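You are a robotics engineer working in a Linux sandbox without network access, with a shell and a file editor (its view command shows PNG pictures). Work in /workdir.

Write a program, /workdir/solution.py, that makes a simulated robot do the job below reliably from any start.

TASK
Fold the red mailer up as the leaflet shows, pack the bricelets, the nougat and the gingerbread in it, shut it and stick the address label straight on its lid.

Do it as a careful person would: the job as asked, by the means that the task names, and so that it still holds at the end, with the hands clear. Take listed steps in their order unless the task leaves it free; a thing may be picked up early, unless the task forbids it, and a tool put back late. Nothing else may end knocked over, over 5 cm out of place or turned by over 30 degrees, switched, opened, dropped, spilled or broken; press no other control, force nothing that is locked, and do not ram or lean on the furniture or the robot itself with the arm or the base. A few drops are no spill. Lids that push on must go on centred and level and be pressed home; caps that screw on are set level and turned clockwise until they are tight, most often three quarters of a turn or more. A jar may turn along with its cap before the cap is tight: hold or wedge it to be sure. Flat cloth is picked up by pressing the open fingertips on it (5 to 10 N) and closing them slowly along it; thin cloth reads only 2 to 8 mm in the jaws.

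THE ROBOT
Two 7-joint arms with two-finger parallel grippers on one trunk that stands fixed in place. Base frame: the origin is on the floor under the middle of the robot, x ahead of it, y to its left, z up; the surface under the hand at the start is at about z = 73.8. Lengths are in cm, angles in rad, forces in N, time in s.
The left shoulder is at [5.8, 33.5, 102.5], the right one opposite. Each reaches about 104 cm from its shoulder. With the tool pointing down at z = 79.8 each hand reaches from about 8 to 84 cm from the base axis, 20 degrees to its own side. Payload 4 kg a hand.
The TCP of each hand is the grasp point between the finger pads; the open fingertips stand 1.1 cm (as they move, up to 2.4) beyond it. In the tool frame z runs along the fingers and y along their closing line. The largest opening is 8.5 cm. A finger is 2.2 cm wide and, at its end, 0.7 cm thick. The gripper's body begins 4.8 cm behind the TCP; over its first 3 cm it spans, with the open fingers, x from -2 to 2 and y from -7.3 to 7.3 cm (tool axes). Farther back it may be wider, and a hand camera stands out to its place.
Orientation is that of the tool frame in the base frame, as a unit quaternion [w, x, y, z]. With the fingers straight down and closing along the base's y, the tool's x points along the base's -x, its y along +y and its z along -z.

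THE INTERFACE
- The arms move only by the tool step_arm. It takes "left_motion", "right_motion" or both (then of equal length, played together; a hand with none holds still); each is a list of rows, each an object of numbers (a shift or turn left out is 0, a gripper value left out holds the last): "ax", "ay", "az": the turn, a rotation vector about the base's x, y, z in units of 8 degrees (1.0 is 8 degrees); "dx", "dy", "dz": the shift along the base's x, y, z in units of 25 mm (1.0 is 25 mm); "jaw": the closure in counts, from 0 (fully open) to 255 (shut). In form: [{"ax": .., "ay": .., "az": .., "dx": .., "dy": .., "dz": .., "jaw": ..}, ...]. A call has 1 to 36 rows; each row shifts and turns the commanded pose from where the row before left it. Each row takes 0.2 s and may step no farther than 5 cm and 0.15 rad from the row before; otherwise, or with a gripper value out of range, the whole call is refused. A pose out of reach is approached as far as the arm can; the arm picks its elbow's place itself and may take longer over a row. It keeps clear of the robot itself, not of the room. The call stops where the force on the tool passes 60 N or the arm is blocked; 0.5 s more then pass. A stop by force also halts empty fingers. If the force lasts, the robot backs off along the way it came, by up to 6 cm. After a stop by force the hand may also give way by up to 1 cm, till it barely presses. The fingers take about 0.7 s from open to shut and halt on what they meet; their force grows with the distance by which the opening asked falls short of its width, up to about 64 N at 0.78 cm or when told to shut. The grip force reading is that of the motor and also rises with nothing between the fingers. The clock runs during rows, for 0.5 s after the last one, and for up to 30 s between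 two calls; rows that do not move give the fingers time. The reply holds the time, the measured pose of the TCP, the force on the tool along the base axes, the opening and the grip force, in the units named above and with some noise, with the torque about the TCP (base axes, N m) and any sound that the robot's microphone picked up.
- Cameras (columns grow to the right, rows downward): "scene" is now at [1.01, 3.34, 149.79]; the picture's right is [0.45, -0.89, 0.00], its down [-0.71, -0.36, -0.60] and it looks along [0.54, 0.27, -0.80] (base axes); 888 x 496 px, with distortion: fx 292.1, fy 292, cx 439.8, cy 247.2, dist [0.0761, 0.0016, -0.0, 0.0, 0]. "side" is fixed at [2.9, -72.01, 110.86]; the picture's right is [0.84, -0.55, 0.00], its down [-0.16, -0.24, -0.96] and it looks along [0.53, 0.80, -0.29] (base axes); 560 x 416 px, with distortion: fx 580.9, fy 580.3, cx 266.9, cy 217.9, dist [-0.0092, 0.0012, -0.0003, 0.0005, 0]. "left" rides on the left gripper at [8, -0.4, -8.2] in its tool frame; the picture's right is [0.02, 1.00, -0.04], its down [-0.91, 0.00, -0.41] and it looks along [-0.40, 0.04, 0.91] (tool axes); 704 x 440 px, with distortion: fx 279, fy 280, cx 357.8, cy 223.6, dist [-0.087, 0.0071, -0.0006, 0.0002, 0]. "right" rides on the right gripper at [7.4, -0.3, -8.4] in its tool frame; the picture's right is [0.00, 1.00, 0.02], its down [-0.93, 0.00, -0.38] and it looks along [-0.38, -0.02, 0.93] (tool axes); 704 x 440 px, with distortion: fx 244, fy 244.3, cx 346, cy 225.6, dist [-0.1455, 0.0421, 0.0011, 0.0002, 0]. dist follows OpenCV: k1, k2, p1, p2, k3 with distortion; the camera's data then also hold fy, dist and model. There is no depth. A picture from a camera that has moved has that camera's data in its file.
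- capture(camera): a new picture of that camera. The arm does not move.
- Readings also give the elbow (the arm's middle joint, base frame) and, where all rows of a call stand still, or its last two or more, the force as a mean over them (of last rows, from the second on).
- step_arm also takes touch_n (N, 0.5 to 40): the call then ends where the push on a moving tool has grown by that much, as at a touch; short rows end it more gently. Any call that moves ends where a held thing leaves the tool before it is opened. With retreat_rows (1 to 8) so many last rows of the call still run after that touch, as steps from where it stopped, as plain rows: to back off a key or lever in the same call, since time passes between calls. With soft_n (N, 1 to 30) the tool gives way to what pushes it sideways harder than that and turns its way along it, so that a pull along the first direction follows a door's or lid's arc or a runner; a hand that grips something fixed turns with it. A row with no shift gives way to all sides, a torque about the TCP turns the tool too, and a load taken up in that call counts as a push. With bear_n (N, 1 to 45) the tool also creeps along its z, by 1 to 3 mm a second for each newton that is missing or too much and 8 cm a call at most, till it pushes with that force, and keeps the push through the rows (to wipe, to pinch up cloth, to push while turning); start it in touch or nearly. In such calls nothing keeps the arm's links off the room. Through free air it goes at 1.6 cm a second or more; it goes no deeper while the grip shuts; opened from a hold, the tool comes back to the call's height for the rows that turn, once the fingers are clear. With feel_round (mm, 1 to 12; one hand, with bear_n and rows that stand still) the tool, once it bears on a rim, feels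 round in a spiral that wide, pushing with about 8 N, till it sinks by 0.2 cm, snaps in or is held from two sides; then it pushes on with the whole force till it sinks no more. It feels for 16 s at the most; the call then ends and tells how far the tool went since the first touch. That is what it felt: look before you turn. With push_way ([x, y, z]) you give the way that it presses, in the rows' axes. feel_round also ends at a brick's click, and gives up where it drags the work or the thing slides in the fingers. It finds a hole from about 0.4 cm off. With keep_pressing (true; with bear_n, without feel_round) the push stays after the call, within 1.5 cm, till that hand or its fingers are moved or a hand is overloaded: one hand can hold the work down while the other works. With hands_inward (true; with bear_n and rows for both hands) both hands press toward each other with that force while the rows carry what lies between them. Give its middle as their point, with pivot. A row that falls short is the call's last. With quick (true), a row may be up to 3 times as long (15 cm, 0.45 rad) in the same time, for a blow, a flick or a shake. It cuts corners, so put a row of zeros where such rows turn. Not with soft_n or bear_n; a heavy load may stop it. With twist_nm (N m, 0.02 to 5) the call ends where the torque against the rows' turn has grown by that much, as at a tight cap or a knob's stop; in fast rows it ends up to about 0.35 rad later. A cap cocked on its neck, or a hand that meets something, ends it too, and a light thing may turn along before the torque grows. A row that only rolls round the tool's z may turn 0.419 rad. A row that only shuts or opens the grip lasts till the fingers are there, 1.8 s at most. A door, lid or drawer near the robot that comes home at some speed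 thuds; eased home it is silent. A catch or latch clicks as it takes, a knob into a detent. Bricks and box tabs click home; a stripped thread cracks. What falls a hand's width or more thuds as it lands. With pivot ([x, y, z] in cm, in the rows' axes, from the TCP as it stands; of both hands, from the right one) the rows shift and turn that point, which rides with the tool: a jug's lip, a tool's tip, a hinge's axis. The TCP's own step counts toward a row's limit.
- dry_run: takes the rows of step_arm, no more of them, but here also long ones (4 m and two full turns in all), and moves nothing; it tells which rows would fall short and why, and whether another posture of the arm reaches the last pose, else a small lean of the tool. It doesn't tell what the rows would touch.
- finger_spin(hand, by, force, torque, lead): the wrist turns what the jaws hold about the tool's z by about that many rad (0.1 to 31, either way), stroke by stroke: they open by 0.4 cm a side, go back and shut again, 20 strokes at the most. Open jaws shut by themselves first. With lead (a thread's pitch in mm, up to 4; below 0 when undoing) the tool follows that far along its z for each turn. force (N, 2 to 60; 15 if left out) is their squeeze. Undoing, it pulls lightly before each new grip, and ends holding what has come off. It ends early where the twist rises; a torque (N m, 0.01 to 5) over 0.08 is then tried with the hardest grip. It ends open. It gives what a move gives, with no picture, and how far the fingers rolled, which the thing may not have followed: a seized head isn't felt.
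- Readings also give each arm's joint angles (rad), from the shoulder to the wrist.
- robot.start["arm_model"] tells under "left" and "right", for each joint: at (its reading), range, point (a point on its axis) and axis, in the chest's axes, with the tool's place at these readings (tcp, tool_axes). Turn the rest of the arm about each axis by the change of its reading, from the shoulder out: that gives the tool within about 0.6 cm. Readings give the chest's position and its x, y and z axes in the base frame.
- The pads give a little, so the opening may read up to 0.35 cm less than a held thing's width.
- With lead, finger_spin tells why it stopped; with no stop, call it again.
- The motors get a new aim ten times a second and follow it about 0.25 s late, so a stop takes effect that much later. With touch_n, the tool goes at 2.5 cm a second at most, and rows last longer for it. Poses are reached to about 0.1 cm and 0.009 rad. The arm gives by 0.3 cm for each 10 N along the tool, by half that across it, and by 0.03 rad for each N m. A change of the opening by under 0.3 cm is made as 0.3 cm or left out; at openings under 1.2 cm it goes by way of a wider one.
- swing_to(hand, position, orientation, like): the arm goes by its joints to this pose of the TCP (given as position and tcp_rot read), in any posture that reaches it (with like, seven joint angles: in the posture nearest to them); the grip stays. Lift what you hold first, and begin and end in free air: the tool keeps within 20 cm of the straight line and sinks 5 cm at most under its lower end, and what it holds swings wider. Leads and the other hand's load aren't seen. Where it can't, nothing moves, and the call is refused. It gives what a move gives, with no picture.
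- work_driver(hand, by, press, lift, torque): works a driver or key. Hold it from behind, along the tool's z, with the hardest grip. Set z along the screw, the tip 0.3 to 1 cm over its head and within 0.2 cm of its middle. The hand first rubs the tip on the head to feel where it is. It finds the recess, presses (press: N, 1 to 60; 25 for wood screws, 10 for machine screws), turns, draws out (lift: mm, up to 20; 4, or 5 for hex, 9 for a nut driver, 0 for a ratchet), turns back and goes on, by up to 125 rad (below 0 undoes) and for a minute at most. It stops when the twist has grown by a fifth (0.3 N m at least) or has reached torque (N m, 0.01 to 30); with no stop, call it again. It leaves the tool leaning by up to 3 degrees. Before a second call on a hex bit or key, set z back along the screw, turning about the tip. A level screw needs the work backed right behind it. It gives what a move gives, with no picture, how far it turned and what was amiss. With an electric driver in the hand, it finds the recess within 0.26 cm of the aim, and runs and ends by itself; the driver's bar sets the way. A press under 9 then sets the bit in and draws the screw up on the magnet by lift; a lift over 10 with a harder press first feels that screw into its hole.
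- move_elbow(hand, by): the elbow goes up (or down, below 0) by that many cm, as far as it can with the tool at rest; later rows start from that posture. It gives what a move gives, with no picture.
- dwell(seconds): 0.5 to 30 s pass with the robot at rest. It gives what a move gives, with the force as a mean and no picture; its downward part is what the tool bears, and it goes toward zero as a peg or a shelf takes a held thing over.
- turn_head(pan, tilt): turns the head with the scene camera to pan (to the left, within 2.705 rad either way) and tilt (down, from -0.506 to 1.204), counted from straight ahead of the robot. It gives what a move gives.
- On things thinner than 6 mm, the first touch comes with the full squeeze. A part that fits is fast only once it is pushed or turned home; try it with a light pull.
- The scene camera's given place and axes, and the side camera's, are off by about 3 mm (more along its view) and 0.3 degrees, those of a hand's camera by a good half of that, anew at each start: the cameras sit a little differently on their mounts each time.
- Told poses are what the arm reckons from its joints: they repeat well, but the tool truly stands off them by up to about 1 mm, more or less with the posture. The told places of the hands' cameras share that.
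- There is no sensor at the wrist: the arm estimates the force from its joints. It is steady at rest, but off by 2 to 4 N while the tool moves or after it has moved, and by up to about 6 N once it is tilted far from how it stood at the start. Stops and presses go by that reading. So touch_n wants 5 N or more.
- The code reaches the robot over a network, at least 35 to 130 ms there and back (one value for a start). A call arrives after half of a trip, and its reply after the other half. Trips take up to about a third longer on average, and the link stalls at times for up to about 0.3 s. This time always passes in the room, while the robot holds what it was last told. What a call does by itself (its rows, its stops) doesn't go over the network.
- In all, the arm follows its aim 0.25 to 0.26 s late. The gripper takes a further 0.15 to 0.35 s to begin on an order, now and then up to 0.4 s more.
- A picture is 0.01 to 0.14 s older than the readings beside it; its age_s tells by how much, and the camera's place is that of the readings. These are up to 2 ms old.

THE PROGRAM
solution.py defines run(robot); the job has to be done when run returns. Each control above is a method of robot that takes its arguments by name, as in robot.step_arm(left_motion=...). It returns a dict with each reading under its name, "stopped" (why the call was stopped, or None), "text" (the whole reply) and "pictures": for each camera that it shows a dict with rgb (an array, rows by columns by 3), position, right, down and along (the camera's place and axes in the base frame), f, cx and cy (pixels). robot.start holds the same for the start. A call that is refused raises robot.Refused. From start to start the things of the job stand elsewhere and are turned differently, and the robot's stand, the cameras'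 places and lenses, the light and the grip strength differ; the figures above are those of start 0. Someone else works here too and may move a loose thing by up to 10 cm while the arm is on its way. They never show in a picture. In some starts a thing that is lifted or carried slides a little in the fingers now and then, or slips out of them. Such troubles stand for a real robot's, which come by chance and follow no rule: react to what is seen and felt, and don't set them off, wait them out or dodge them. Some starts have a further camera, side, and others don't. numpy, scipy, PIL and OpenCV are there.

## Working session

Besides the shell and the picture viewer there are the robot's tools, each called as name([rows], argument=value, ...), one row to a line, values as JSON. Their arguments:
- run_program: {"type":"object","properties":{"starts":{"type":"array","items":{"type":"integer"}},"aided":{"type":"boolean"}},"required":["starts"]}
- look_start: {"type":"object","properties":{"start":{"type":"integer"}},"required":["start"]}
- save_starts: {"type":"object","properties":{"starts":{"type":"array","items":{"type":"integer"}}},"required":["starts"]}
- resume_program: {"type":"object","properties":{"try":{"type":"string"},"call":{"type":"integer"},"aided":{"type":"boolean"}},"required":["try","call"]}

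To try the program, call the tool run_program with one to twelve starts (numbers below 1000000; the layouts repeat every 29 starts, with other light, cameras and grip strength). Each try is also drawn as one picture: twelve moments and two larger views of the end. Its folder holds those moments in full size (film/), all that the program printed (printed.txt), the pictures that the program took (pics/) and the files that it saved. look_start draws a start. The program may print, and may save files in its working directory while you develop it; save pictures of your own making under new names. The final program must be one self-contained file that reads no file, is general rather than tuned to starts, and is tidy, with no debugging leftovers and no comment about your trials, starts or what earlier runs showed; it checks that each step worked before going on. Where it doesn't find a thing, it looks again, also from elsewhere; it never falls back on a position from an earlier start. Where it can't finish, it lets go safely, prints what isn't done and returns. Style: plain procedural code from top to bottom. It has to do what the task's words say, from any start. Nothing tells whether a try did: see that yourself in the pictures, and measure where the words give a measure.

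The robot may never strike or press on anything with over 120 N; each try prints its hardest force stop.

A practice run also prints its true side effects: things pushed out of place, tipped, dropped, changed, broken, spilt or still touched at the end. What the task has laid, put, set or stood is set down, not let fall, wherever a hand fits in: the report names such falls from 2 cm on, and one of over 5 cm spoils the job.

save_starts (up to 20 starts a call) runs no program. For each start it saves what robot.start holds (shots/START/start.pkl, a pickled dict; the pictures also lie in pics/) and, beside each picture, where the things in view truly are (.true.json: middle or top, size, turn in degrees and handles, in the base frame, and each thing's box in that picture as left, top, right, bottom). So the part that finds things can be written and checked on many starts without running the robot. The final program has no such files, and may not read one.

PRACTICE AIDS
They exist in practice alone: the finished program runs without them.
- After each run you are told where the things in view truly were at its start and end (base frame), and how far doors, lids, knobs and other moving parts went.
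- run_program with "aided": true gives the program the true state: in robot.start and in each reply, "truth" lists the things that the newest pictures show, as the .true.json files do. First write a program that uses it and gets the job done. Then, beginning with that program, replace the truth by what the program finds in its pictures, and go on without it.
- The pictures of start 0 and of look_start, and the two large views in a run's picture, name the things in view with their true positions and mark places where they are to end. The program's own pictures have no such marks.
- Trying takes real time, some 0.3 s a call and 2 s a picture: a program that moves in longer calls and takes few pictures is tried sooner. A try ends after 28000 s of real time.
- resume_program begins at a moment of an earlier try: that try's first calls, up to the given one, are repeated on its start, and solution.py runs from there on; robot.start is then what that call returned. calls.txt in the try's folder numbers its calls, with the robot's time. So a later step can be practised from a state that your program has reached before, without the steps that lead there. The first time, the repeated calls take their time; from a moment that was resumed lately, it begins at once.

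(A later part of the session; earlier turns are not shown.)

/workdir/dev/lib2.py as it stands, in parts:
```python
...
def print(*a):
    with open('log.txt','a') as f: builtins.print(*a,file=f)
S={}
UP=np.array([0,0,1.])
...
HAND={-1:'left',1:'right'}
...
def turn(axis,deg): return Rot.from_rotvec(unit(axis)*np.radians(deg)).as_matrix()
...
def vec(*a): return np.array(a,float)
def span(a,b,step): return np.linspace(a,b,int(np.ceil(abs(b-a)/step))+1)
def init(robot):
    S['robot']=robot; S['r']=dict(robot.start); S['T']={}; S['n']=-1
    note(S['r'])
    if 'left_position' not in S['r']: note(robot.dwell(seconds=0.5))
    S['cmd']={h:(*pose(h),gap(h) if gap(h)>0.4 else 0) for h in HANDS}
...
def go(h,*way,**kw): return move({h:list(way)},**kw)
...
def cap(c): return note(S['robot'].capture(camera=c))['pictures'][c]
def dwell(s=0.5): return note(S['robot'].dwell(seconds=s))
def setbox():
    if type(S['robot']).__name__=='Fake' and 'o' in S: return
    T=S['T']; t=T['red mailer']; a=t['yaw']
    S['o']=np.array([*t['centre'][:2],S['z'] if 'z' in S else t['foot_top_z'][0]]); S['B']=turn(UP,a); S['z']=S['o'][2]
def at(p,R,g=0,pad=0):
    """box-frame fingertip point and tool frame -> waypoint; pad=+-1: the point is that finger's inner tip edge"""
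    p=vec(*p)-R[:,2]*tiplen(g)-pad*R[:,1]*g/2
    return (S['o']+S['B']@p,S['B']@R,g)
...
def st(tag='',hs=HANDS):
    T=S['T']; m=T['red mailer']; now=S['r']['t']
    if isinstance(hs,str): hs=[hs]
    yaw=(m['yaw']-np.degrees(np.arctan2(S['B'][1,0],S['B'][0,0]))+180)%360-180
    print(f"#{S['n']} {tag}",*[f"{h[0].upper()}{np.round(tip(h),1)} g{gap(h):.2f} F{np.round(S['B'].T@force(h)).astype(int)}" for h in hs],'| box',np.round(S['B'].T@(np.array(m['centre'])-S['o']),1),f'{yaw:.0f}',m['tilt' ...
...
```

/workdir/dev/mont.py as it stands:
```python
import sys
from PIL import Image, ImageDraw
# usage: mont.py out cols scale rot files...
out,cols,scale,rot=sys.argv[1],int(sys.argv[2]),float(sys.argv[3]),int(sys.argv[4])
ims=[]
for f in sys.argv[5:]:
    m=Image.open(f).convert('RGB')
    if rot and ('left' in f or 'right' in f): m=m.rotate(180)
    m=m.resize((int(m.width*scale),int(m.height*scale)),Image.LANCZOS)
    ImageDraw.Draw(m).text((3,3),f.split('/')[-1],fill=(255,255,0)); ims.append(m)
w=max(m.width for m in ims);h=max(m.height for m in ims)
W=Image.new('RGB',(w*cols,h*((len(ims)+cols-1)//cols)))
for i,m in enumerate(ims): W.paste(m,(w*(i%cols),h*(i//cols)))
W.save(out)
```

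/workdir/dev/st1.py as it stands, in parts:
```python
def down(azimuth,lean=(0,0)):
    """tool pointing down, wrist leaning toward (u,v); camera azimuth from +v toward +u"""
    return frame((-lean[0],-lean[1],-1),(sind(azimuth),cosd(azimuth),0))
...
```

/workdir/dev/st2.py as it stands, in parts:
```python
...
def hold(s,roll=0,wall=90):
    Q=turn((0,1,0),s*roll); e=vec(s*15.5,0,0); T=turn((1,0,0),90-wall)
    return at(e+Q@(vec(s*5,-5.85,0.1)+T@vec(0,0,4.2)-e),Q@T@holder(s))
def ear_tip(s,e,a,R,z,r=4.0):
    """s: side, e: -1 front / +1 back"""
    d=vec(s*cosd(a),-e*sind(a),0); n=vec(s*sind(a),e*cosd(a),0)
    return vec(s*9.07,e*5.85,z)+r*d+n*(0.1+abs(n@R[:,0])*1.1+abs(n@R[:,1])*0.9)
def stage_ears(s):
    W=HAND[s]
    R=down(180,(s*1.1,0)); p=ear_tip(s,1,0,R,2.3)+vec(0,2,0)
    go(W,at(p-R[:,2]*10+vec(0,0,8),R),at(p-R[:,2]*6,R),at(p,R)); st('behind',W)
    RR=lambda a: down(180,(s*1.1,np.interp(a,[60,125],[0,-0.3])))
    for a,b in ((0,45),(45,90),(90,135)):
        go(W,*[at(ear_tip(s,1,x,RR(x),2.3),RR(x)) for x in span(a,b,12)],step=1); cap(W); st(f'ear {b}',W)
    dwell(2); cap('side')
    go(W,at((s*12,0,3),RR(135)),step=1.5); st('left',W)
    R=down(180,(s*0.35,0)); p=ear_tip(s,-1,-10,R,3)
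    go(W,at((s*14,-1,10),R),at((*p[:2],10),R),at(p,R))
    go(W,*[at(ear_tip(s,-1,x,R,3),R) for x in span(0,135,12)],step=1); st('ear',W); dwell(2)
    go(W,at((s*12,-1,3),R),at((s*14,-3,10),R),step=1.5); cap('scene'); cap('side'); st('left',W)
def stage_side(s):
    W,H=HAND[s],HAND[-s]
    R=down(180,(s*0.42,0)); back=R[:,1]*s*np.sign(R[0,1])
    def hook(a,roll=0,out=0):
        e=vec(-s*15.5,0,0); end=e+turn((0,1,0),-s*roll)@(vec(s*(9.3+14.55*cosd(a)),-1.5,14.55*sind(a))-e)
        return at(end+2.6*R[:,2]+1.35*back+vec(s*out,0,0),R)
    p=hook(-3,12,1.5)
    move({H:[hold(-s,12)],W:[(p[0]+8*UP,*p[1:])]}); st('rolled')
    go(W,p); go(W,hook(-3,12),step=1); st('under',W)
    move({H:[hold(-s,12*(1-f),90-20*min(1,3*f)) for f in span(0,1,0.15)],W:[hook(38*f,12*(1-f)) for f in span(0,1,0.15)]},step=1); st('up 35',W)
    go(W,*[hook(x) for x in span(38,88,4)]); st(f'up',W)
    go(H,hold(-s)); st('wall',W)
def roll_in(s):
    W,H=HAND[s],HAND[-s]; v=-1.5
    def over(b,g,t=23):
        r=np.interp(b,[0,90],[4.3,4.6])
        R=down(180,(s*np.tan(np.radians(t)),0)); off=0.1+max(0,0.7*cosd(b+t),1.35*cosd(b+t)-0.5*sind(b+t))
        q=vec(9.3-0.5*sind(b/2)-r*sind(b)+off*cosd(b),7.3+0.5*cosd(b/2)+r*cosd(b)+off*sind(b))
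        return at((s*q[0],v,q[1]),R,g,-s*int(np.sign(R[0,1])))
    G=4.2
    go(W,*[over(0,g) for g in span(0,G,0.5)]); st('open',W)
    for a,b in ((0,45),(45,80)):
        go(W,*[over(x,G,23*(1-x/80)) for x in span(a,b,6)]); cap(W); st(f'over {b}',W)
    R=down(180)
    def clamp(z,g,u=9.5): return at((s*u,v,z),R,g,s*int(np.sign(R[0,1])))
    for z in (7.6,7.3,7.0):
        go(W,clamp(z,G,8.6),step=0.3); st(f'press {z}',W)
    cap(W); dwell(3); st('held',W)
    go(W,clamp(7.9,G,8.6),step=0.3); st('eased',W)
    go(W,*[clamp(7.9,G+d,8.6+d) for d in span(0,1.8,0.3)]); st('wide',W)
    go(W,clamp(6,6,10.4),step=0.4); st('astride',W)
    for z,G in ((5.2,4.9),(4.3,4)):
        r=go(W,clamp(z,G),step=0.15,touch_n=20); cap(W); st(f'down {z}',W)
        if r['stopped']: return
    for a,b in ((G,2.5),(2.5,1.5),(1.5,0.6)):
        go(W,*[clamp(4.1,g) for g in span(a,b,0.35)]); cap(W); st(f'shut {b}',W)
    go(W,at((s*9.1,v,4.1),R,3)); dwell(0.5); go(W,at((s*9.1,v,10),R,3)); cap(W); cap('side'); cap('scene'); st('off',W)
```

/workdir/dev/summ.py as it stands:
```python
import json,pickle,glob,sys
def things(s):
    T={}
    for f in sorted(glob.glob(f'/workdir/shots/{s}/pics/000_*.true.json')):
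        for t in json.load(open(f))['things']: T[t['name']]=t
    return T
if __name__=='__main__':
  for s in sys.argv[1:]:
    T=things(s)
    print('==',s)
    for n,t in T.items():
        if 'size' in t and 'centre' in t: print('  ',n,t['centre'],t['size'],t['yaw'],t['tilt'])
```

```bash
cd /workdir
python3 - <<'EOF'
s=open('dev/st2.py').read()
a=s.index('def stage_ears'); b=s.index('def stage_side')
s=s[:a]+'''def stage_ears(s):
    W=HAND[s]
    R=down(180,(s*1.2,0)); p=ear_tip(s,1,0,R,2.3)+vec(s*0.5,1.7,0)
    go(W,at(p-R[:,2]*8+vec(0,0,12),R),at(p-R[:,2]*5,R),at(p,R)); st('behind',W)
    RR=lambda a: down(180,(s*np.interp(a,[60,125],[1.2,0.8]),np.interp(a,[60,125],[0,-0.45])))
    go(W,*[at(ear_tip(s,1,x,RR(x),2.0,np.interp(x,[0,60],[4.5,4])),RR(x)) for x in span(0,162,12)],step=1); cap(W); st(f'ear',W)
    dwell(2)
    go(W,*[at(ear_tip(s,1,x,RR(150),2.0),RR(150)) for x in span(162,75,12)],at((s*13,0,3),RR(150)),step=1.5); st('left',W)
    R=down(180,(s*0.35,0)); p=ear_tip(s,-1,-10,R,3)
    go(W,at((s*14,-1,10),R),at((*p[:2],10),R),at(p,R))
    go(W,*[at(ear_tip(s,-1,x,R,3),R) for x in span(0,148,12)],step=1); st('ear',W); dwell(2)
    go(W,*[at(ear_tip(s,-1,x,R,3),R) for x in span(148,70,12)],at((s*14,-3,10),R),step=1.5); st('left',W)
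def nudge(s):
    W=HAND[s]; R=down(180,(s*0.4,0))
    go(W,at((s*14,-3,28),R),at((s*6,19,28),R),at((s*6,19,21),R)); go(W,at((s*6,6,22.5),R),step=1); st('nudge',W)
    go(W,at((s*6,11,22.5),R),step=0.5); cap('scene'); st('nudged',W); go(W,at((s*9,13,28),R),at((s*22,-1,28),R))
'''+s[b:]
a=s.index('    G=4.2')
s=s[:a]+'''    G=6.8
    go(W,*[over(0,g) for g in span(0,G,0.5)]); st('open',W)
    for a,b in ((0,45),(45,70),(70,90)):
        go(W,*[over(x,G) for x in span(a,b,6)]); cap(W); st(f'over {b}',W)
    R=down(180)
    def clamp(z,g,u=9.5): return at((s*u,v,z),R,g,s*int(np.sign(R[0,1])))
    for z,G in ((5.2,4.9),(4.5,4)):
        r=go(W,clamp(z,G),step=0.15,astep=0.04,touch_n=20); cap(W); st(f'down {z}',W)
        if r['stopped']: return
    for a,b in ((G,2.5),(2.5,1.5),(1.5,0.6)):
        go(W,*[clamp(4.3,g) for g in span(a,b,0.35)]); cap(W); st(f'shut {b}',W)
    go(W,at((s*9.1,v,4.3),R,3)); dwell(0.5); go(W,at((s*9.1,v,10),R,3)); cap(W); cap('scene'); st('off',W)
'''
open('dev/st2.py','w').write(s)
EOF
cat > dev/run.py <<'EOF'
def run(robot):
    init(robot); cap('scene'); S['z']=73.45; setbox()
    S['o']=vec(52,3.5,S['z']); S['B']=turn(UP,-90); go('right',hold(1),step=1.5); st('carried')
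    stage_ears(-1); nudge(-1); stage_side(-1); setbox(); roll_in(-1)
EOF
python3 -c "
import sys; sys.path.insert(0,'dev')
from summ import things
print([things(s)['red mailer']['foot_top_z'] for s in range(12)])"
dev/B lib2.py st1.py st2.py run.py
```

```text
[[73.8, 74.0], [74.1, 74.3], [74.9, 75.1], [73.8, 74.0], [74.6, 74.8], [73.4, 73.6], [74.9, 75.1], [73.0, 73.2], [75.0, 75.2], [73.8, 74.0], [74.4, 74.6], [73.2, 73.4]]
```

resume_program(try="025_start5", call=32, aided=true)

```text
start 5: the program ran to its end; ended at 142 s after 45 calls; force stops 0; side effects: gp box front is still touched; picture: runs/026_start5/film.png
truly, at the start (base frame, cm): red mailer middle [45.9, 5.7, 73.5], turned -64.0 degrees; bricelets middle [44.4, -33.2, 74.3], turned 59.0 degrees; red mailer inside top [46.3, 5.9, 73.6], turned -64.0 degrees; nougat middle [54.7, -27.4, 74.2], turned -74.0 degrees; gingerbread middle [63.7, -30.4, 74.2], turned -114.0 degrees; address label middle [51.4, 39.2, 81.0], turned -88.0 degrees; red mailer right inner wall middle [55.1, -12.7, 73.5], turned to 0.0 degrees (shut 90.0, open 0.0); red mailer left back ear middle [49.0, 20.4, 73.5], turned to 0.0 degrees (shut 90.0, open 0.0); red mailer right wall top middle [53.4, -9.3, 73.5], turned to 0.0 degrees (shut 90.0, open 0.0); red mailer left lid wing middle [57.8, 24.2, 73.5], turned to 0.0 degrees (shut 90.0, open 0.0); red mailer left outer wall middle [40.1, 17.3, 73.5], turned to -0.0 degrees (shut 90.0, open 0.0); red mailer back wall middle [54.4, 10.0, 73.5], turned to -0.0 degrees (shut 90.0, open 0.0); red mailer left wall top middle [38.4, 20.8, 73.5], turned to 0.0 degrees (shut 90.0, open 0.0); red mailer lid middle [62.7, 14.1, 73.5], turned to 0.0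 degrees (shut 90.0, open 0.0); label feeder middle [55.1, 39.4, 77.2], turned -88.0 degrees; red mailer left inner wall middle [36.8, 24.1, 73.5], turned to 0.0 degrees (shut 90.0, open 0.0)
truly, at the end (base frame, cm): red mailer middle [52.2, 3.6, 73.6], turned -90.0 degrees; bricelets middle [44.4, -33.2, 74.3], turned 59.0 degrees; red mailer inside top [52.6, 3.6, 73.7], turned -90.0 degrees; nougat middle [54.7, -27.4, 74.2], turned -74.0 degrees; gingerbread middle [63.7, -30.4, 74.2], turned -114.0 degrees; address label middle [51.4, 39.2, 81.0], turned -88.0 degrees; red mailer left wall top middle [52.2, 12.8, 80.8], turned to 81.8 degrees (shut 90.0, open 0.0); red mailer right front ear middle [46.3, -8.1, 77.0], turned to 0.9 degrees (shut 90.0, open 0.0); red mailer front wall middle [46.3, 3.6, 77.1], turned to 89.7 degrees (shut 90.0, open 0.0); red mailer left lid wing middle [58.8, 14.9, 86.5], turned to 0.3 degrees (shut 90.0, open 0.0); red mailer left inner wall middle [52.2, 12.5, 77.3], turned to 97.6 degrees (shut 90.0, open 0.0); red mailer left outer wall middle [52.2, 13.0, 77.2], turned to 89.7 degrees (shut 90.0, open 0.0); red mailer left front ear middle [48.9, 12.8, 77.0], turned to 89.5 degrees (shut 90.0, open 0.0); red mailer left back ear middle [55.7, 12.8, 77.2], turned to 89.5 degrees (shut 90.0, open 0.0); red mailer right outer wall middle [52.2, -9.3, 73.6], turned to 0.3 degrees (shut 90.0, open 0.0); red mailer lid middle [58.8, 3.6, 86.5], turned to 3.6 degrees (shut 90.0, open 0.0)
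truly, parts that move: red mailer right inner wall turns from 90 (shut) to 0 (open) degrees: 0 at the start, 0 to 0 on the way, -0 at the end; red mailer left back ear turns from 90 (shut) to 0 (open) degrees: 0 at the start, -2.6 to 152.2 on the way, 89.5 at the end; red mailer right wall top turns from 90 (shut) to 0 (open) degrees: 0 at the start, 0 to 5.8 on the way, 1.2 at the end; red mailer left lid wing turns from 90 (shut) to 0 (open) degrees: 0 at the start, 0 to 0.3 on the way, 0.3 at the end; red mailer left outer wall turns from 90 (shut) to 0 (open) degrees: -0 at the start, -0 to 90.3 on the way, 89.7 at the end; red mailer back wall turns from 90 (shut) to 0 (open) degrees: -0 at the start, -0 to 148.6 on the way, 84.8 at the end; red mailer left wall top turns from 90 (shut) to 0 (open) degrees: 0 at the start, 0 to 93.3 on the way, 81.8 at the end; red mailer lid turns from 90 (shut) to 0 (open) degrees: 0 at the start, 0 to 17.1 on the way, 3.6 at the end
```

```bash
cd /workdir && cat $(dev/L)/log.txt; P=$(dev/L)/pics; python3 dev/mont.py v/a.png 3 0.7 1 $P/*left.png
```

```text
#2 carried L[-26.4  -6.   24. ] g0.00 F[0 3 1] R[ 5.  -5.8  4.3] g0.19 F[ 0 -1  1] | box [-0.1  0.1  0.1] 0 0 bw=63 fw=90 lid=2
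#3 behind L[-14.    9.    2.3] g0.00 F[-10   6   3] | box [0.4 0.1 0.1] -2 0 fw=90 lbe=-3
#5 ear L[-5.5  3.5  2.1] g0.00 F[-3  3  1] | box [-0.1  0.   0.1] 0 0 bw=68 fw=90 lbe=152 lid=2
#7 left L[-13.   0.   3.] g0.00 F[-3  3  2] | box [-0.1  0.   0.1] 0 0 fw=90 lbe=85
#9 ear L[-6.4 -2.5  3. ] g0.00 F[-3  4  1] | box [-0.1 -0.1  0.1] 0 0 bw=68 fw=90 lbe=85 lfe=146
#11 left L[-13.9  -2.9  10. ] g0.00 F[-2  2  0] | box [-0.2  0.   0.1] 0 0 fw=90 lbe=85 lfe=82
#13 nudge L[-5.9  6.1 22.5] g0.00 F[-1  2  1] | box [-0.2 -0.1  0.1] 0 0 bw=90 fw=90 lid=4
#15 nudged L[-5.9 11.1 22.5] g0.00 F[-1  2  0] | box [-0.2  0.   0.1] 0 0 bw=86 fw=90 lid=4
#17 rolled L[-24.8  -1.4  12.5] g0.00 F[-1  3  1] R[ 6.2 -5.8  6.3] g0.19 F[-2  0 -1] | box [ 0.3 -0.   3.2] 0 12 bw=84 fw=90 lid=4 row=2 rwt=6
#19 under L[-23.3  -1.4   4.6] g0.00 F[-1  4  1] | box [ 0.3 -0.   3.3] 0 12 bw=84 fw=90 row=2 rwt=6
#20 up 35 L[-20.9  -1.3   6. ] g0.00 F[-3  0  3] | box [-0.2  0.   0.1] 0 0 fw=70 lbe=85 lfe=82 liw=10 low=29 lwt=10
#21 up L[-9.9 -1.3 11.6] g0.00 F[-2  1  2] | box [-0.1  0.1  0.1] 0 0 fw=70 lbe=89 lfe=88 liw=6 low=86 lwt=7 lid=4
#22 wall L[-9.9 -1.3 11.6] g0.00 F[-3  1  2] | box [-0.1  0.1  0.1] 0 0 fw=90 lbe=89 lfe=89 liw=5 low=87 lwt=6
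#23 open L[-13.5  -1.3  10.8] g6.89 F[-1  2  2] | box [-0.1  0.   0.1] 0 0 fw=90 lbe=89 lfe=89 liw=4 low=86 lwt=4
#25 over 45 L[-9.3 -1.4  9.9] g6.89 F[-3  3  1] | box [-0.1  0.   0.1] 0 0 fw=90 lbe=90 lfe=90 liw=13 low=90 lwt=30 lid=4
#27 over 70 L[-7.8 -1.4  8.1] g6.89 F[-3  2  2] | box [-0.1  0.   0.1] 0 0 fw=90 lbe=90 lfe=90 liw=13 low=90 lwt=54 lid=4
#29 over 90 L[-7.5 -1.4  6.4] g6.89 F[-2  2  2] | box [-0.1  0.   0.1] 0 0 bw=82 fw=90 lbe=90 lfe=90 liw=21 low=90 lwt=64
#31 down 5.2 L[-7.  -1.4  5.3] g4.97 F[-2  2  2] | box [0.  0.  0.1] 0 0 bw=84 fw=90 lbe=90 lfe=90 liw=30 low=90 lwt=84
#33 down 4.5 L[-7.5 -1.4  4.6] g3.84 F[-3  3  4] | box [ 0.1 -0.   0. ] 0 0 bw=84 fw=90 lbe=90 lfe=90 liw=39 low=90 lwt=90
#35 shut 2.5 L[-8.2 -1.4  4.3] g2.45 F[-2  1  0] | box [0.1 0.1 0.1] 0 0 bw=84 fw=90 lbe=90 lfe=90 liw=55 low=90 lwt=92
#37 shut 1.5 L[-8.6 -1.4  4.3] g1.49 F[-2  0  1] | box [0.1 0.1 0.1] 0 0 bw=84 fw=90 lbe=90 lfe=90 liw=70 low=90 lwt=93
   stopped: stopped in row 4 (left hand): the held thing left the tool; the commanded pose is now the measured one
#40 shut 0.6 L[-9.2 -1.5  4.3] g0.67 F[-2  3  1] | box [0.  0.  0.1] 0 0 bw=85 fw=90 lbe=90 lfe=90 liw=99 low=90 lwt=81
#45 off L[-9.1 -1.5 10. ] g3.05 F[0 3 0] | box [0.  0.1 0.1] 0 0 fw=90 lbe=90 lfe=90 liw=98 low=90 lwt=82 lid=4
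```

```bash
cd /workdir && ls . dev
```

```text
.:
dev
pics
runs
shots
solution.py
start0
v

dev:
B
L
fake.py
lib0.py
lib1.py
lib2.py
mont.py
rect.py
run.py
st1.py
st2.py
summ.py
```

```bash
cd /workdir && cat dev/lib2.py dev/st1.py dev/st2.py dev/run.py dev/B dev/L
```

```text
import numpy as np, cv2, json, builtins
from scipy.spatial.transform import Rotation as Rot
np.set_printoptions(precision=2,suppress=True,linewidth=200)
def print(*a):
    with open('log.txt','a') as f: builtins.print(*a,file=f)
S={}
UP=np.array([0,0,1.])
HANDS=('left','right')
HAND={-1:'left',1:'right'}
OPEN=8.5
def q2R(q): return Rot.from_quat([q[1],q[2],q[3],q[0]]).as_matrix()
def unit(v):
    v=np.array(v,float); return v/np.linalg.norm(v)
def frame(z,x):
    z=unit(z); x=np.array(x,float); x=unit(x-z*(x@z)); return np.stack([x,np.cross(z,x),z],1)
def turn(axis,deg): return Rot.from_rotvec(unit(axis)*np.radians(deg)).as_matrix()
def sind(a): return np.sin(np.radians(a))
def cosd(a): return np.cos(np.radians(a))
def vec(*a): return np.array(a,float)
def span(a,b,step): return np.linspace(a,b,int(np.ceil(abs(b-a)/step))+1)
def init(robot):
    S['robot']=robot; S['r']=dict(robot.start); S['T']={}; S['n']=-1
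    note(S['r'])
    if 'left_position' not in S['r']: note(robot.dwell(seconds=0.5))
    S['cmd']={h:(*pose(h),gap(h) if gap(h)>0.4 else 0) for h in HANDS}
def note(r):
    S['r'].update(r); S['n']+=1
    for t in r.get('truth',[]): S['T'][t['name'].replace('red mailer ','')]=dict(t,t=S['r'].get('t'))
    for l in r['text'].split('\n'):
        if l!='taken' and not l.startswith(('t:','left_','right_','chest','head pan','stopped in row')) and 'joints allow' not in l: print('   TEXT',l[:300])
    return r
def pose(h):
    r=S['r']; return np.array(r[h+'_position'],float), q2R(r[h+'_tcp_rot'])
def gap(h): return S['r'][h+'_finger_gap']
def force(h): return np.array(S['r'][h+'_contact_force'],float)
def tiplen(g): return 1.1+np.sqrt(5.75**2-(3.7-(8.54-g)/2)**2)-4.4
def counts(g): return float(np.clip(255*(1-g/OPEN),0,255))
def rowof(a,b):
    d=(b[0]-a[0])/2.5; w=np.degrees(Rot.from_matrix(b[1]@a[1].T).as_rotvec())/8
    return dict(zip(('dx','dy','dz','ax','ay','az','jaw'),map(float,(*d,*w,counts(b[2])))))
def untilt(R):
    """the tool's lean from straight down as a rotation vector, and the bearing of its camera once that lean is taken out"""
    c=np.cross(-UP,R[:,2]); n=np.linalg.norm(c); lean=c/max(n,1e-9)*np.arctan2(n,-R[2,2])
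    x=Rot.from_rotvec(-lean).apply(R[:,0]); return lean,np.degrees(np.arctan2(x[1],x[0]))
def between(h,a,b,f):
    (la,ya),(lb,yb)=untilt(a[1]),untilt(b[1]); s=1 if h=='left' else -1
    ya,yb=[s*((s*y-135)%360+135) for y in (ya,yb)]; y=ya+(yb-ya)*f
    R=Rot.from_rotvec(la+(lb-la)*f).as_matrix()@frame(-UP,(cosd(y),sind(y),0))
    return (a[0]+(b[0]-a[0])*f,R,a[2]+(b[2]-a[2])*f)
def angle(Ra,Rb): return np.linalg.norm(Rot.from_matrix(Rb@Ra.T).as_rotvec())
def move(paths,step=4.0,astep=0.13,**kw):
    way={h:[S['cmd'][h]] for h in paths}
    for i in range(len(next(iter(paths.values())))):
        n=1
        for h in paths:
            a,b=way[h][-1],paths[h][i]
            rate=max(angle(between(h,a,b,f)[1],between(h,a,b,f+0.1)[1]) for f in (0,0.45,0.9))*10
            n=max(n,int(np.ceil(np.linalg.norm(b[0]-a[0])/step)),int(np.ceil(rate/astep)))
        for h in paths:
            a=way[h][-1]; way[h]+=[between(h,a,paths[h][i],k/n) for k in range(1,n+1)]
    N=len(next(iter(way.values()))); k=1
    while k<N:
        n=min(36,N-k); rows={}
        for h in way:
            w=[S['cmd'][h]]+way[h][k:k+n]; rows[h+'_motion']=[rowof(a,b) for a,b in zip(w,w[1:])]
        r=note(S['robot'].step_arm(**rows,**kw))
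        if 'out of reach' in r['text']: raise RuntimeError('reach')
        if r['stopped']:
            print('   stopped:',r['stopped'][:110])
            for h in way: S['cmd'][h]=(*pose(h),way[h][min(N-1,k+int(r['stopped'].split()[3])-1)][2])
            if 'left the tool' in r['stopped']:
                k+=int(r['stopped'].split()[3])-1
                return move({h:way[h][k:] for h in way},step,astep,**kw)
            return r
        k+=n
        for h in way: S['cmd'][h]=(*pose(h),way[h][k-1][2]) if ('bear_n' in kw or 'soft_n' in kw) else way[h][k-1]
    return r
def go(h,*way,**kw): return move({h:list(way)},**kw)
def here(h,d=(0,0,0),g=None):
    p,R,g0=S['cmd'][h]; return (p+S['B']@vec(*d),R,g0 if g is None else g)
def cap(c): return note(S['robot'].capture(camera=c))['pictures'][c]
def dwell(s=0.5): return note(S['robot'].dwell(seconds=s))
def setbox():
    if type(S['robot']).__name__=='Fake' and 'o' in S: return
    T=S['T']; t=T['red mailer']; a=t['yaw']
    S['o']=np.array([*t['centre'][:2],S['z'] if 'z' in S else t['foot_top_z'][0]]); S['B']=turn(UP,a); S['z']=S['o'][2]
def at(p,R,g=0,pad=0):
    """box-frame fingertip point and tool frame -> waypoint; pad=+-1: the point is that finger's inner tip edge"""
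    p=vec(*p)-R[:,2]*tiplen(g)-pad*R[:,1]*g/2
    return (S['o']+S['B']@p,S['B']@R,g)
def tip(h):
    p,R=pose(h); return S['B'].T@(p+R[:,2]*tiplen(gap(h))-S['o'])
def short(n): return ''.join(w[0] for w in n.split()) if ' ' in n else n
def st(tag='',hs=HANDS):
    T=S['T']; m=T['red mailer']; now=S['r']['t']
    if isinstance(hs,str): hs=[hs]
    yaw=(m['yaw']-np.degrees(np.arctan2(S['B'][1,0],S['B'][0,0]))+180)%360-180
    print(f"#{S['n']} {tag}",*[f"{h[0].upper()}{np.round(tip(h),1)} g{gap(h):.2f} F{np.round(S['B'].T@force(h)).astype(int)}" for h in hs],'| box',np.round(S['B'].T@(np.array(m['centre'])-S['o']),1),f'{yaw:.0f}',m['tilt'],' '.join(f"{short(n)}={t['now']:.0f}" for n,t in sorted(T.items()) if 'now' in t and abs(t['now'])>1.5 and t['t']==now))
EDGE={0:(26.3,4),1:(36,3.5),2:(35.5,6),3:(28.5,3.8),4:(25,-5.3),5:(32.5,4.3),6:(44.3,-4.5),7:(37.5,3.5),8:(27.5,3.7),9:(42,-6),10:(45,3.7),11:(27.5,4.2)}
BRIC={0:(34.7,-22.1),1:(46.6,-37.8),2:(42.6,-31.4),3:(36.8,-24.5),4:(30.1,-39.3),5:(44.4,-33.2),6:(49.7,-32.3),7:(50.4,-33.8),8:(38.1,-42.1),9:(48.3,-39.5),10:(54.4,-37.7),11:(37.3,-37.5)}
def layout(): return min(BRIC,key=lambda k:np.linalg.norm(vec(*BRIC[k])-S['T']['bricelets']['centre'][:2]))
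def down(azimuth,lean=(0,0)):
    """tool pointing down, wrist leaning toward (u,v); camera azimuth from +v toward +u"""
    return frame((-lean[0],-lean[1],-1),(sind(azimuth),cosd(azimuth),0))
def park(s): return at((s*24,8,24),down(-s*90))
def wall_tip(u,a,r=5.6): return vec(u,-5.85-r*cosd(a)-1.04-0.1*sind(a),r*sind(a)-0.36)
def stage_walls():
    ex,eyaw=EDGE[layout()]; n=vec(cosd(eyaw),sind(eyaw),0)
    o=S['o']+n*(8.5-(S['o']-vec(ex,0,0))@n); B=turn(UP,eyaw-90)
    s=1 if o[1]>0 else -1; K,H=HAND[s],HAND[-s]; S['s']=s
    o0,B0=S['o'],S['B']; S['o'],S['B']=o,B
    move({H:[park(-s)],K:[park(s)]}); cap('scene')
    S['o'],S['B']=o0,B0
    R=down(0); c=(-s*3.8,2.5)
    go(H,at((*c,12),R,OPEN),at((*c,1.5),R,OPEN)); go(H,at((*c,-0.6),R,OPEN),step=0.5); st('press',H)
    for i in range(3):
        p,R,g=S['cmd'][H]; Q=B@S['B'].T
        go(H,(o+Q@(p-S['o']),Q@R,g),step=0.8,astep=0.05); setbox()
    st('drag',H)
    u=s*6
    R=down(180,(s*0.1,-0.35))
    go(K,at((u+s*5,-10,8),R),at((u,-15.2,2),R),at((u,-13.6,-2.9),R)); go(K,at((u,-13.0,-3.1),R),step=1); st('under',K)
    go(K,*[at(wall_tip(u,a,np.interp(a,[0,30],[6.1,5.6])),R) for a in span(0,120,6)],step=1); st('hooked',K)
    def tool(e): return turn((1,0,0),90-e)@down(-s*90,(s*0.45,0))
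    def crease(th,r=11.7): return vec(s*5,5.85-r*cosd(th),0.1+r*sind(th))
    def grip(th,e,r=11.7): return at(crease(th,r)+4.2*vec(0,-cosd(e),sind(e)),tool(e))
    go(K,at((u,-11,4.5),R),at((u,-12,9.5),R)); st('free',K)
    go(K,at((s*7.5,-8,9.5),tool(90),OPEN),at((s*5,-8,4.3),tool(90),OPEN)); st('around',K)
    go(K,*[at((s*5,-5.85-2.15*g/OPEN,4.3),tool(90),g) for g in span(OPEN,0,1)]); dwell(0.5); st('pinched',K)
    pull=np.clip(S['o'][0]-41,0,12)
    go(H,here(H,(0,0,3)))
    if pull:
        S['o']=S['o']-S['B'][:,1]*pull; go(K,grip(0,90),step=1.5)
    RH=down(s*90,(-s*0.55,0))
    go(H,at((-s*6,29,4),RH)); go(H,at((-s*6,29,-0.2),RH),step=0.6); st('lid')
    E=lambda th: np.interp(th,[0,90,150],[90,90,115])
    for a,b in ((0,140),(140,150),(150,155),(155,160)):
        go(K,*[grip(th,E(th),11.8) for th in span(a,b,5)]); cap(H); st(f'over {b}')
    cap('scene'); dwell(2)
    go(K,*[grip(th,E(th),11.8) for th in span(160,90,6)]); st('back')
    go(H,here(H,(0,0,3)),at((-s*22,20,15),RH),park(-s))
    go(K,*[grip(th,90,12) for th in span(90,0,6)]); st(f'down',K)
    go(H,at((-s*4,21,30),down(180))); go(H,at((-s*4,21,21),down(180))); go(H,at((-s*4,5.5,22.5),down(180)),step=1); st('nudge',H)
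    go(H,at((-s*4,12,22.5),down(180)),step=0.5); st('nudged',H)
def holder(s): return down(-s*90,(s*0.45,0))
def hold(s,roll=0,wall=90):
    Q=turn((0,1,0),s*roll); e=vec(s*15.5,0,0); T=turn((1,0,0),90-wall)
    return at(e+Q@(vec(s*5,-5.85,0.1)+T@vec(0,0,4.2)-e),Q@T@holder(s))
def ear_tip(s,e,a,R,z,r=4.0):
    """s: side, e: -1 front / +1 back"""
    d=vec(s*cosd(a),-e*sind(a),0); n=vec(s*sind(a),e*cosd(a),0)
    return vec(s*9.07,e*5.85,z)+r*d+n*(0.1+abs(n@R[:,0])*1.1+abs(n@R[:,1])*0.9)
def stage_ears(s):
    W=HAND[s]
    R=down(180,(s*1.2,0)); p=ear_tip(s,1,0,R,2.3)+vec(s*0.5,1.7,0)
    go(W,at(p-R[:,2]*8+vec(0,0,12),R),at(p-R[:,2]*5,R),at(p,R)); st('behind',W)
    RR=lambda a: down(180,(s*np.interp(a,[60,125],[1.2,0.8]),np.interp(a,[60,125],[0,-0.45])))
    go(W,*[at(ear_tip(s,1,x,RR(x),2.0,np.interp(x,[0,60],[4.5,4])),RR(x)) for x in span(0,162,12)],step=1); cap(W); st(f'ear',W)
    dwell(2)
    go(W,*[at(ear_tip(s,1,x,RR(150),2.0),RR(150)) for x in span(162,75,12)],at((s*13,0,3),RR(150)),step=1.5); st('left',W)
    R=down(180,(s*0.35,0)); p=ear_tip(s,-1,-10,R,3)
    go(W,at((s*14,-1,10),R),at((*p[:2],10),R),at(p,R))
    go(W,*[at(ear_tip(s,-1,x,R,3),R) for x in span(0,148,12)],step=1); st('ear',W); dwell(2)
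    go(W,*[at(ear_tip(s,-1,x,R,3),R) for x in span(148,70,12)],at((s*14,-3,10),R),step=1.5); st('left',W)
def nudge(s):
    W=HAND[s]; R=down(180,(s*0.4,0))
    go(W,at((s*14,-3,28),R),at((s*6,19,28),R),at((s*6,19,21),R)); go(W,at((s*6,6,22.5),R),step=1); st('nudge',W)
    go(W,at((s*6,11,22.5),R),step=0.5); cap('scene'); st('nudged',W); go(W,at((s*9,13,28),R),at((s*22,-1,28),R))
def stage_side(s):
    W,H=HAND[s],HAND[-s]
    R=down(180,(s*0.42,0)); back=R[:,1]*s*np.sign(R[0,1])
    def hook(a,roll=0,out=0):
        e=vec(-s*15.5,0,0); end=e+turn((0,1,0),-s*roll)@(vec(s*(9.3+14.55*cosd(a)),-1.5,14.55*sind(a))-e)
        return at(end+2.6*R[:,2]+1.35*back+vec(s*out,0,0),R)
    p=hook(-3,12,1.5)
    move({H:[hold(-s,12)],W:[(p[0]+8*UP,*p[1:])]}); st('rolled')
    go(W,p); go(W,hook(-3,12),step=1); st('under',W)
    move({H:[hold(-s,12*(1-f),90-20*min(1,3*f)) for f in span(0,1,0.15)],W:[hook(38*f,12*(1-f)) for f in span(0,1,0.15)]},step=1); st('up 35',W)
    go(W,*[hook(x) for x in span(38,88,4)]); st(f'up',W)
    go(H,hold(-s)); st('wall',W)
def roll_in(s):
    W,H=HAND[s],HAND[-s]; v=-1.5
    def over(b,g,t=23):
        r=np.interp(b,[0,90],[4.3,4.6])
        R=down(180,(s*np.tan(np.radians(t)),0)); off=0.1+max(0,0.7*cosd(b+t),1.35*cosd(b+t)-0.5*sind(b+t))
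        q=vec(9.3-0.5*sind(b/2)-r*sind(b)+off*cosd(b),7.3+0.5*cosd(b/2)+r*cosd(b)+off*sind(b))
        return at((s*q[0],v,q[1]),R,g,-s*int(np.sign(R[0,1])))
    G=6.8
    go(W,*[over(0,g) for g in span(0,G,0.5)]); st('open',W)
    for a,b in ((0,45),(45,70),(70,90)):
        go(W,*[over(x,G) for x in span(a,b,6)]); cap(W); st(f'over {b}',W)
    R=down(180)
    def clamp(z,g,u=9.5): return at((s*u,v,z),R,g,s*int(np.sign(R[0,1])))
    for z,G in ((5.2,4.9),(4.5,4)):
        r=go(W,clamp(z,G),step=0.15,astep=0.04,touch_n=20); cap(W); st(f'down {z}',W)
        if r['stopped']: return
    for a,b in ((G,2.5),(2.5,1.5),(1.5,0.6)):
        go(W,*[clamp(4.3,g) for g in span(a,b,0.35)]); cap(W); st(f'shut {b}',W)
    go(W,at((s*9.1,v,4.3),R,3)); dwell(0.5); go(W,at((s*9.1,v,10),R,3)); cap(W); cap('scene'); st('off',W)
def run(robot):
    init(robot); cap('scene'); S['z']=73.45; setbox()
    S['o']=vec(52,3.5,S['z']); S['B']=turn(UP,-90); go('right',hold(1),step=1.5); st('carried')
    stage_ears(-1); nudge(-1); stage_side(-1); setbox(); roll_in(-1)
#!/bin/sh
# build solution.py from parts: dev/B part...
cd /workdir/dev; cat "$@" > ../solution.py
#!/bin/bash
ls -d /workdir/runs/* | tail -${1:-1} | head -1
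```

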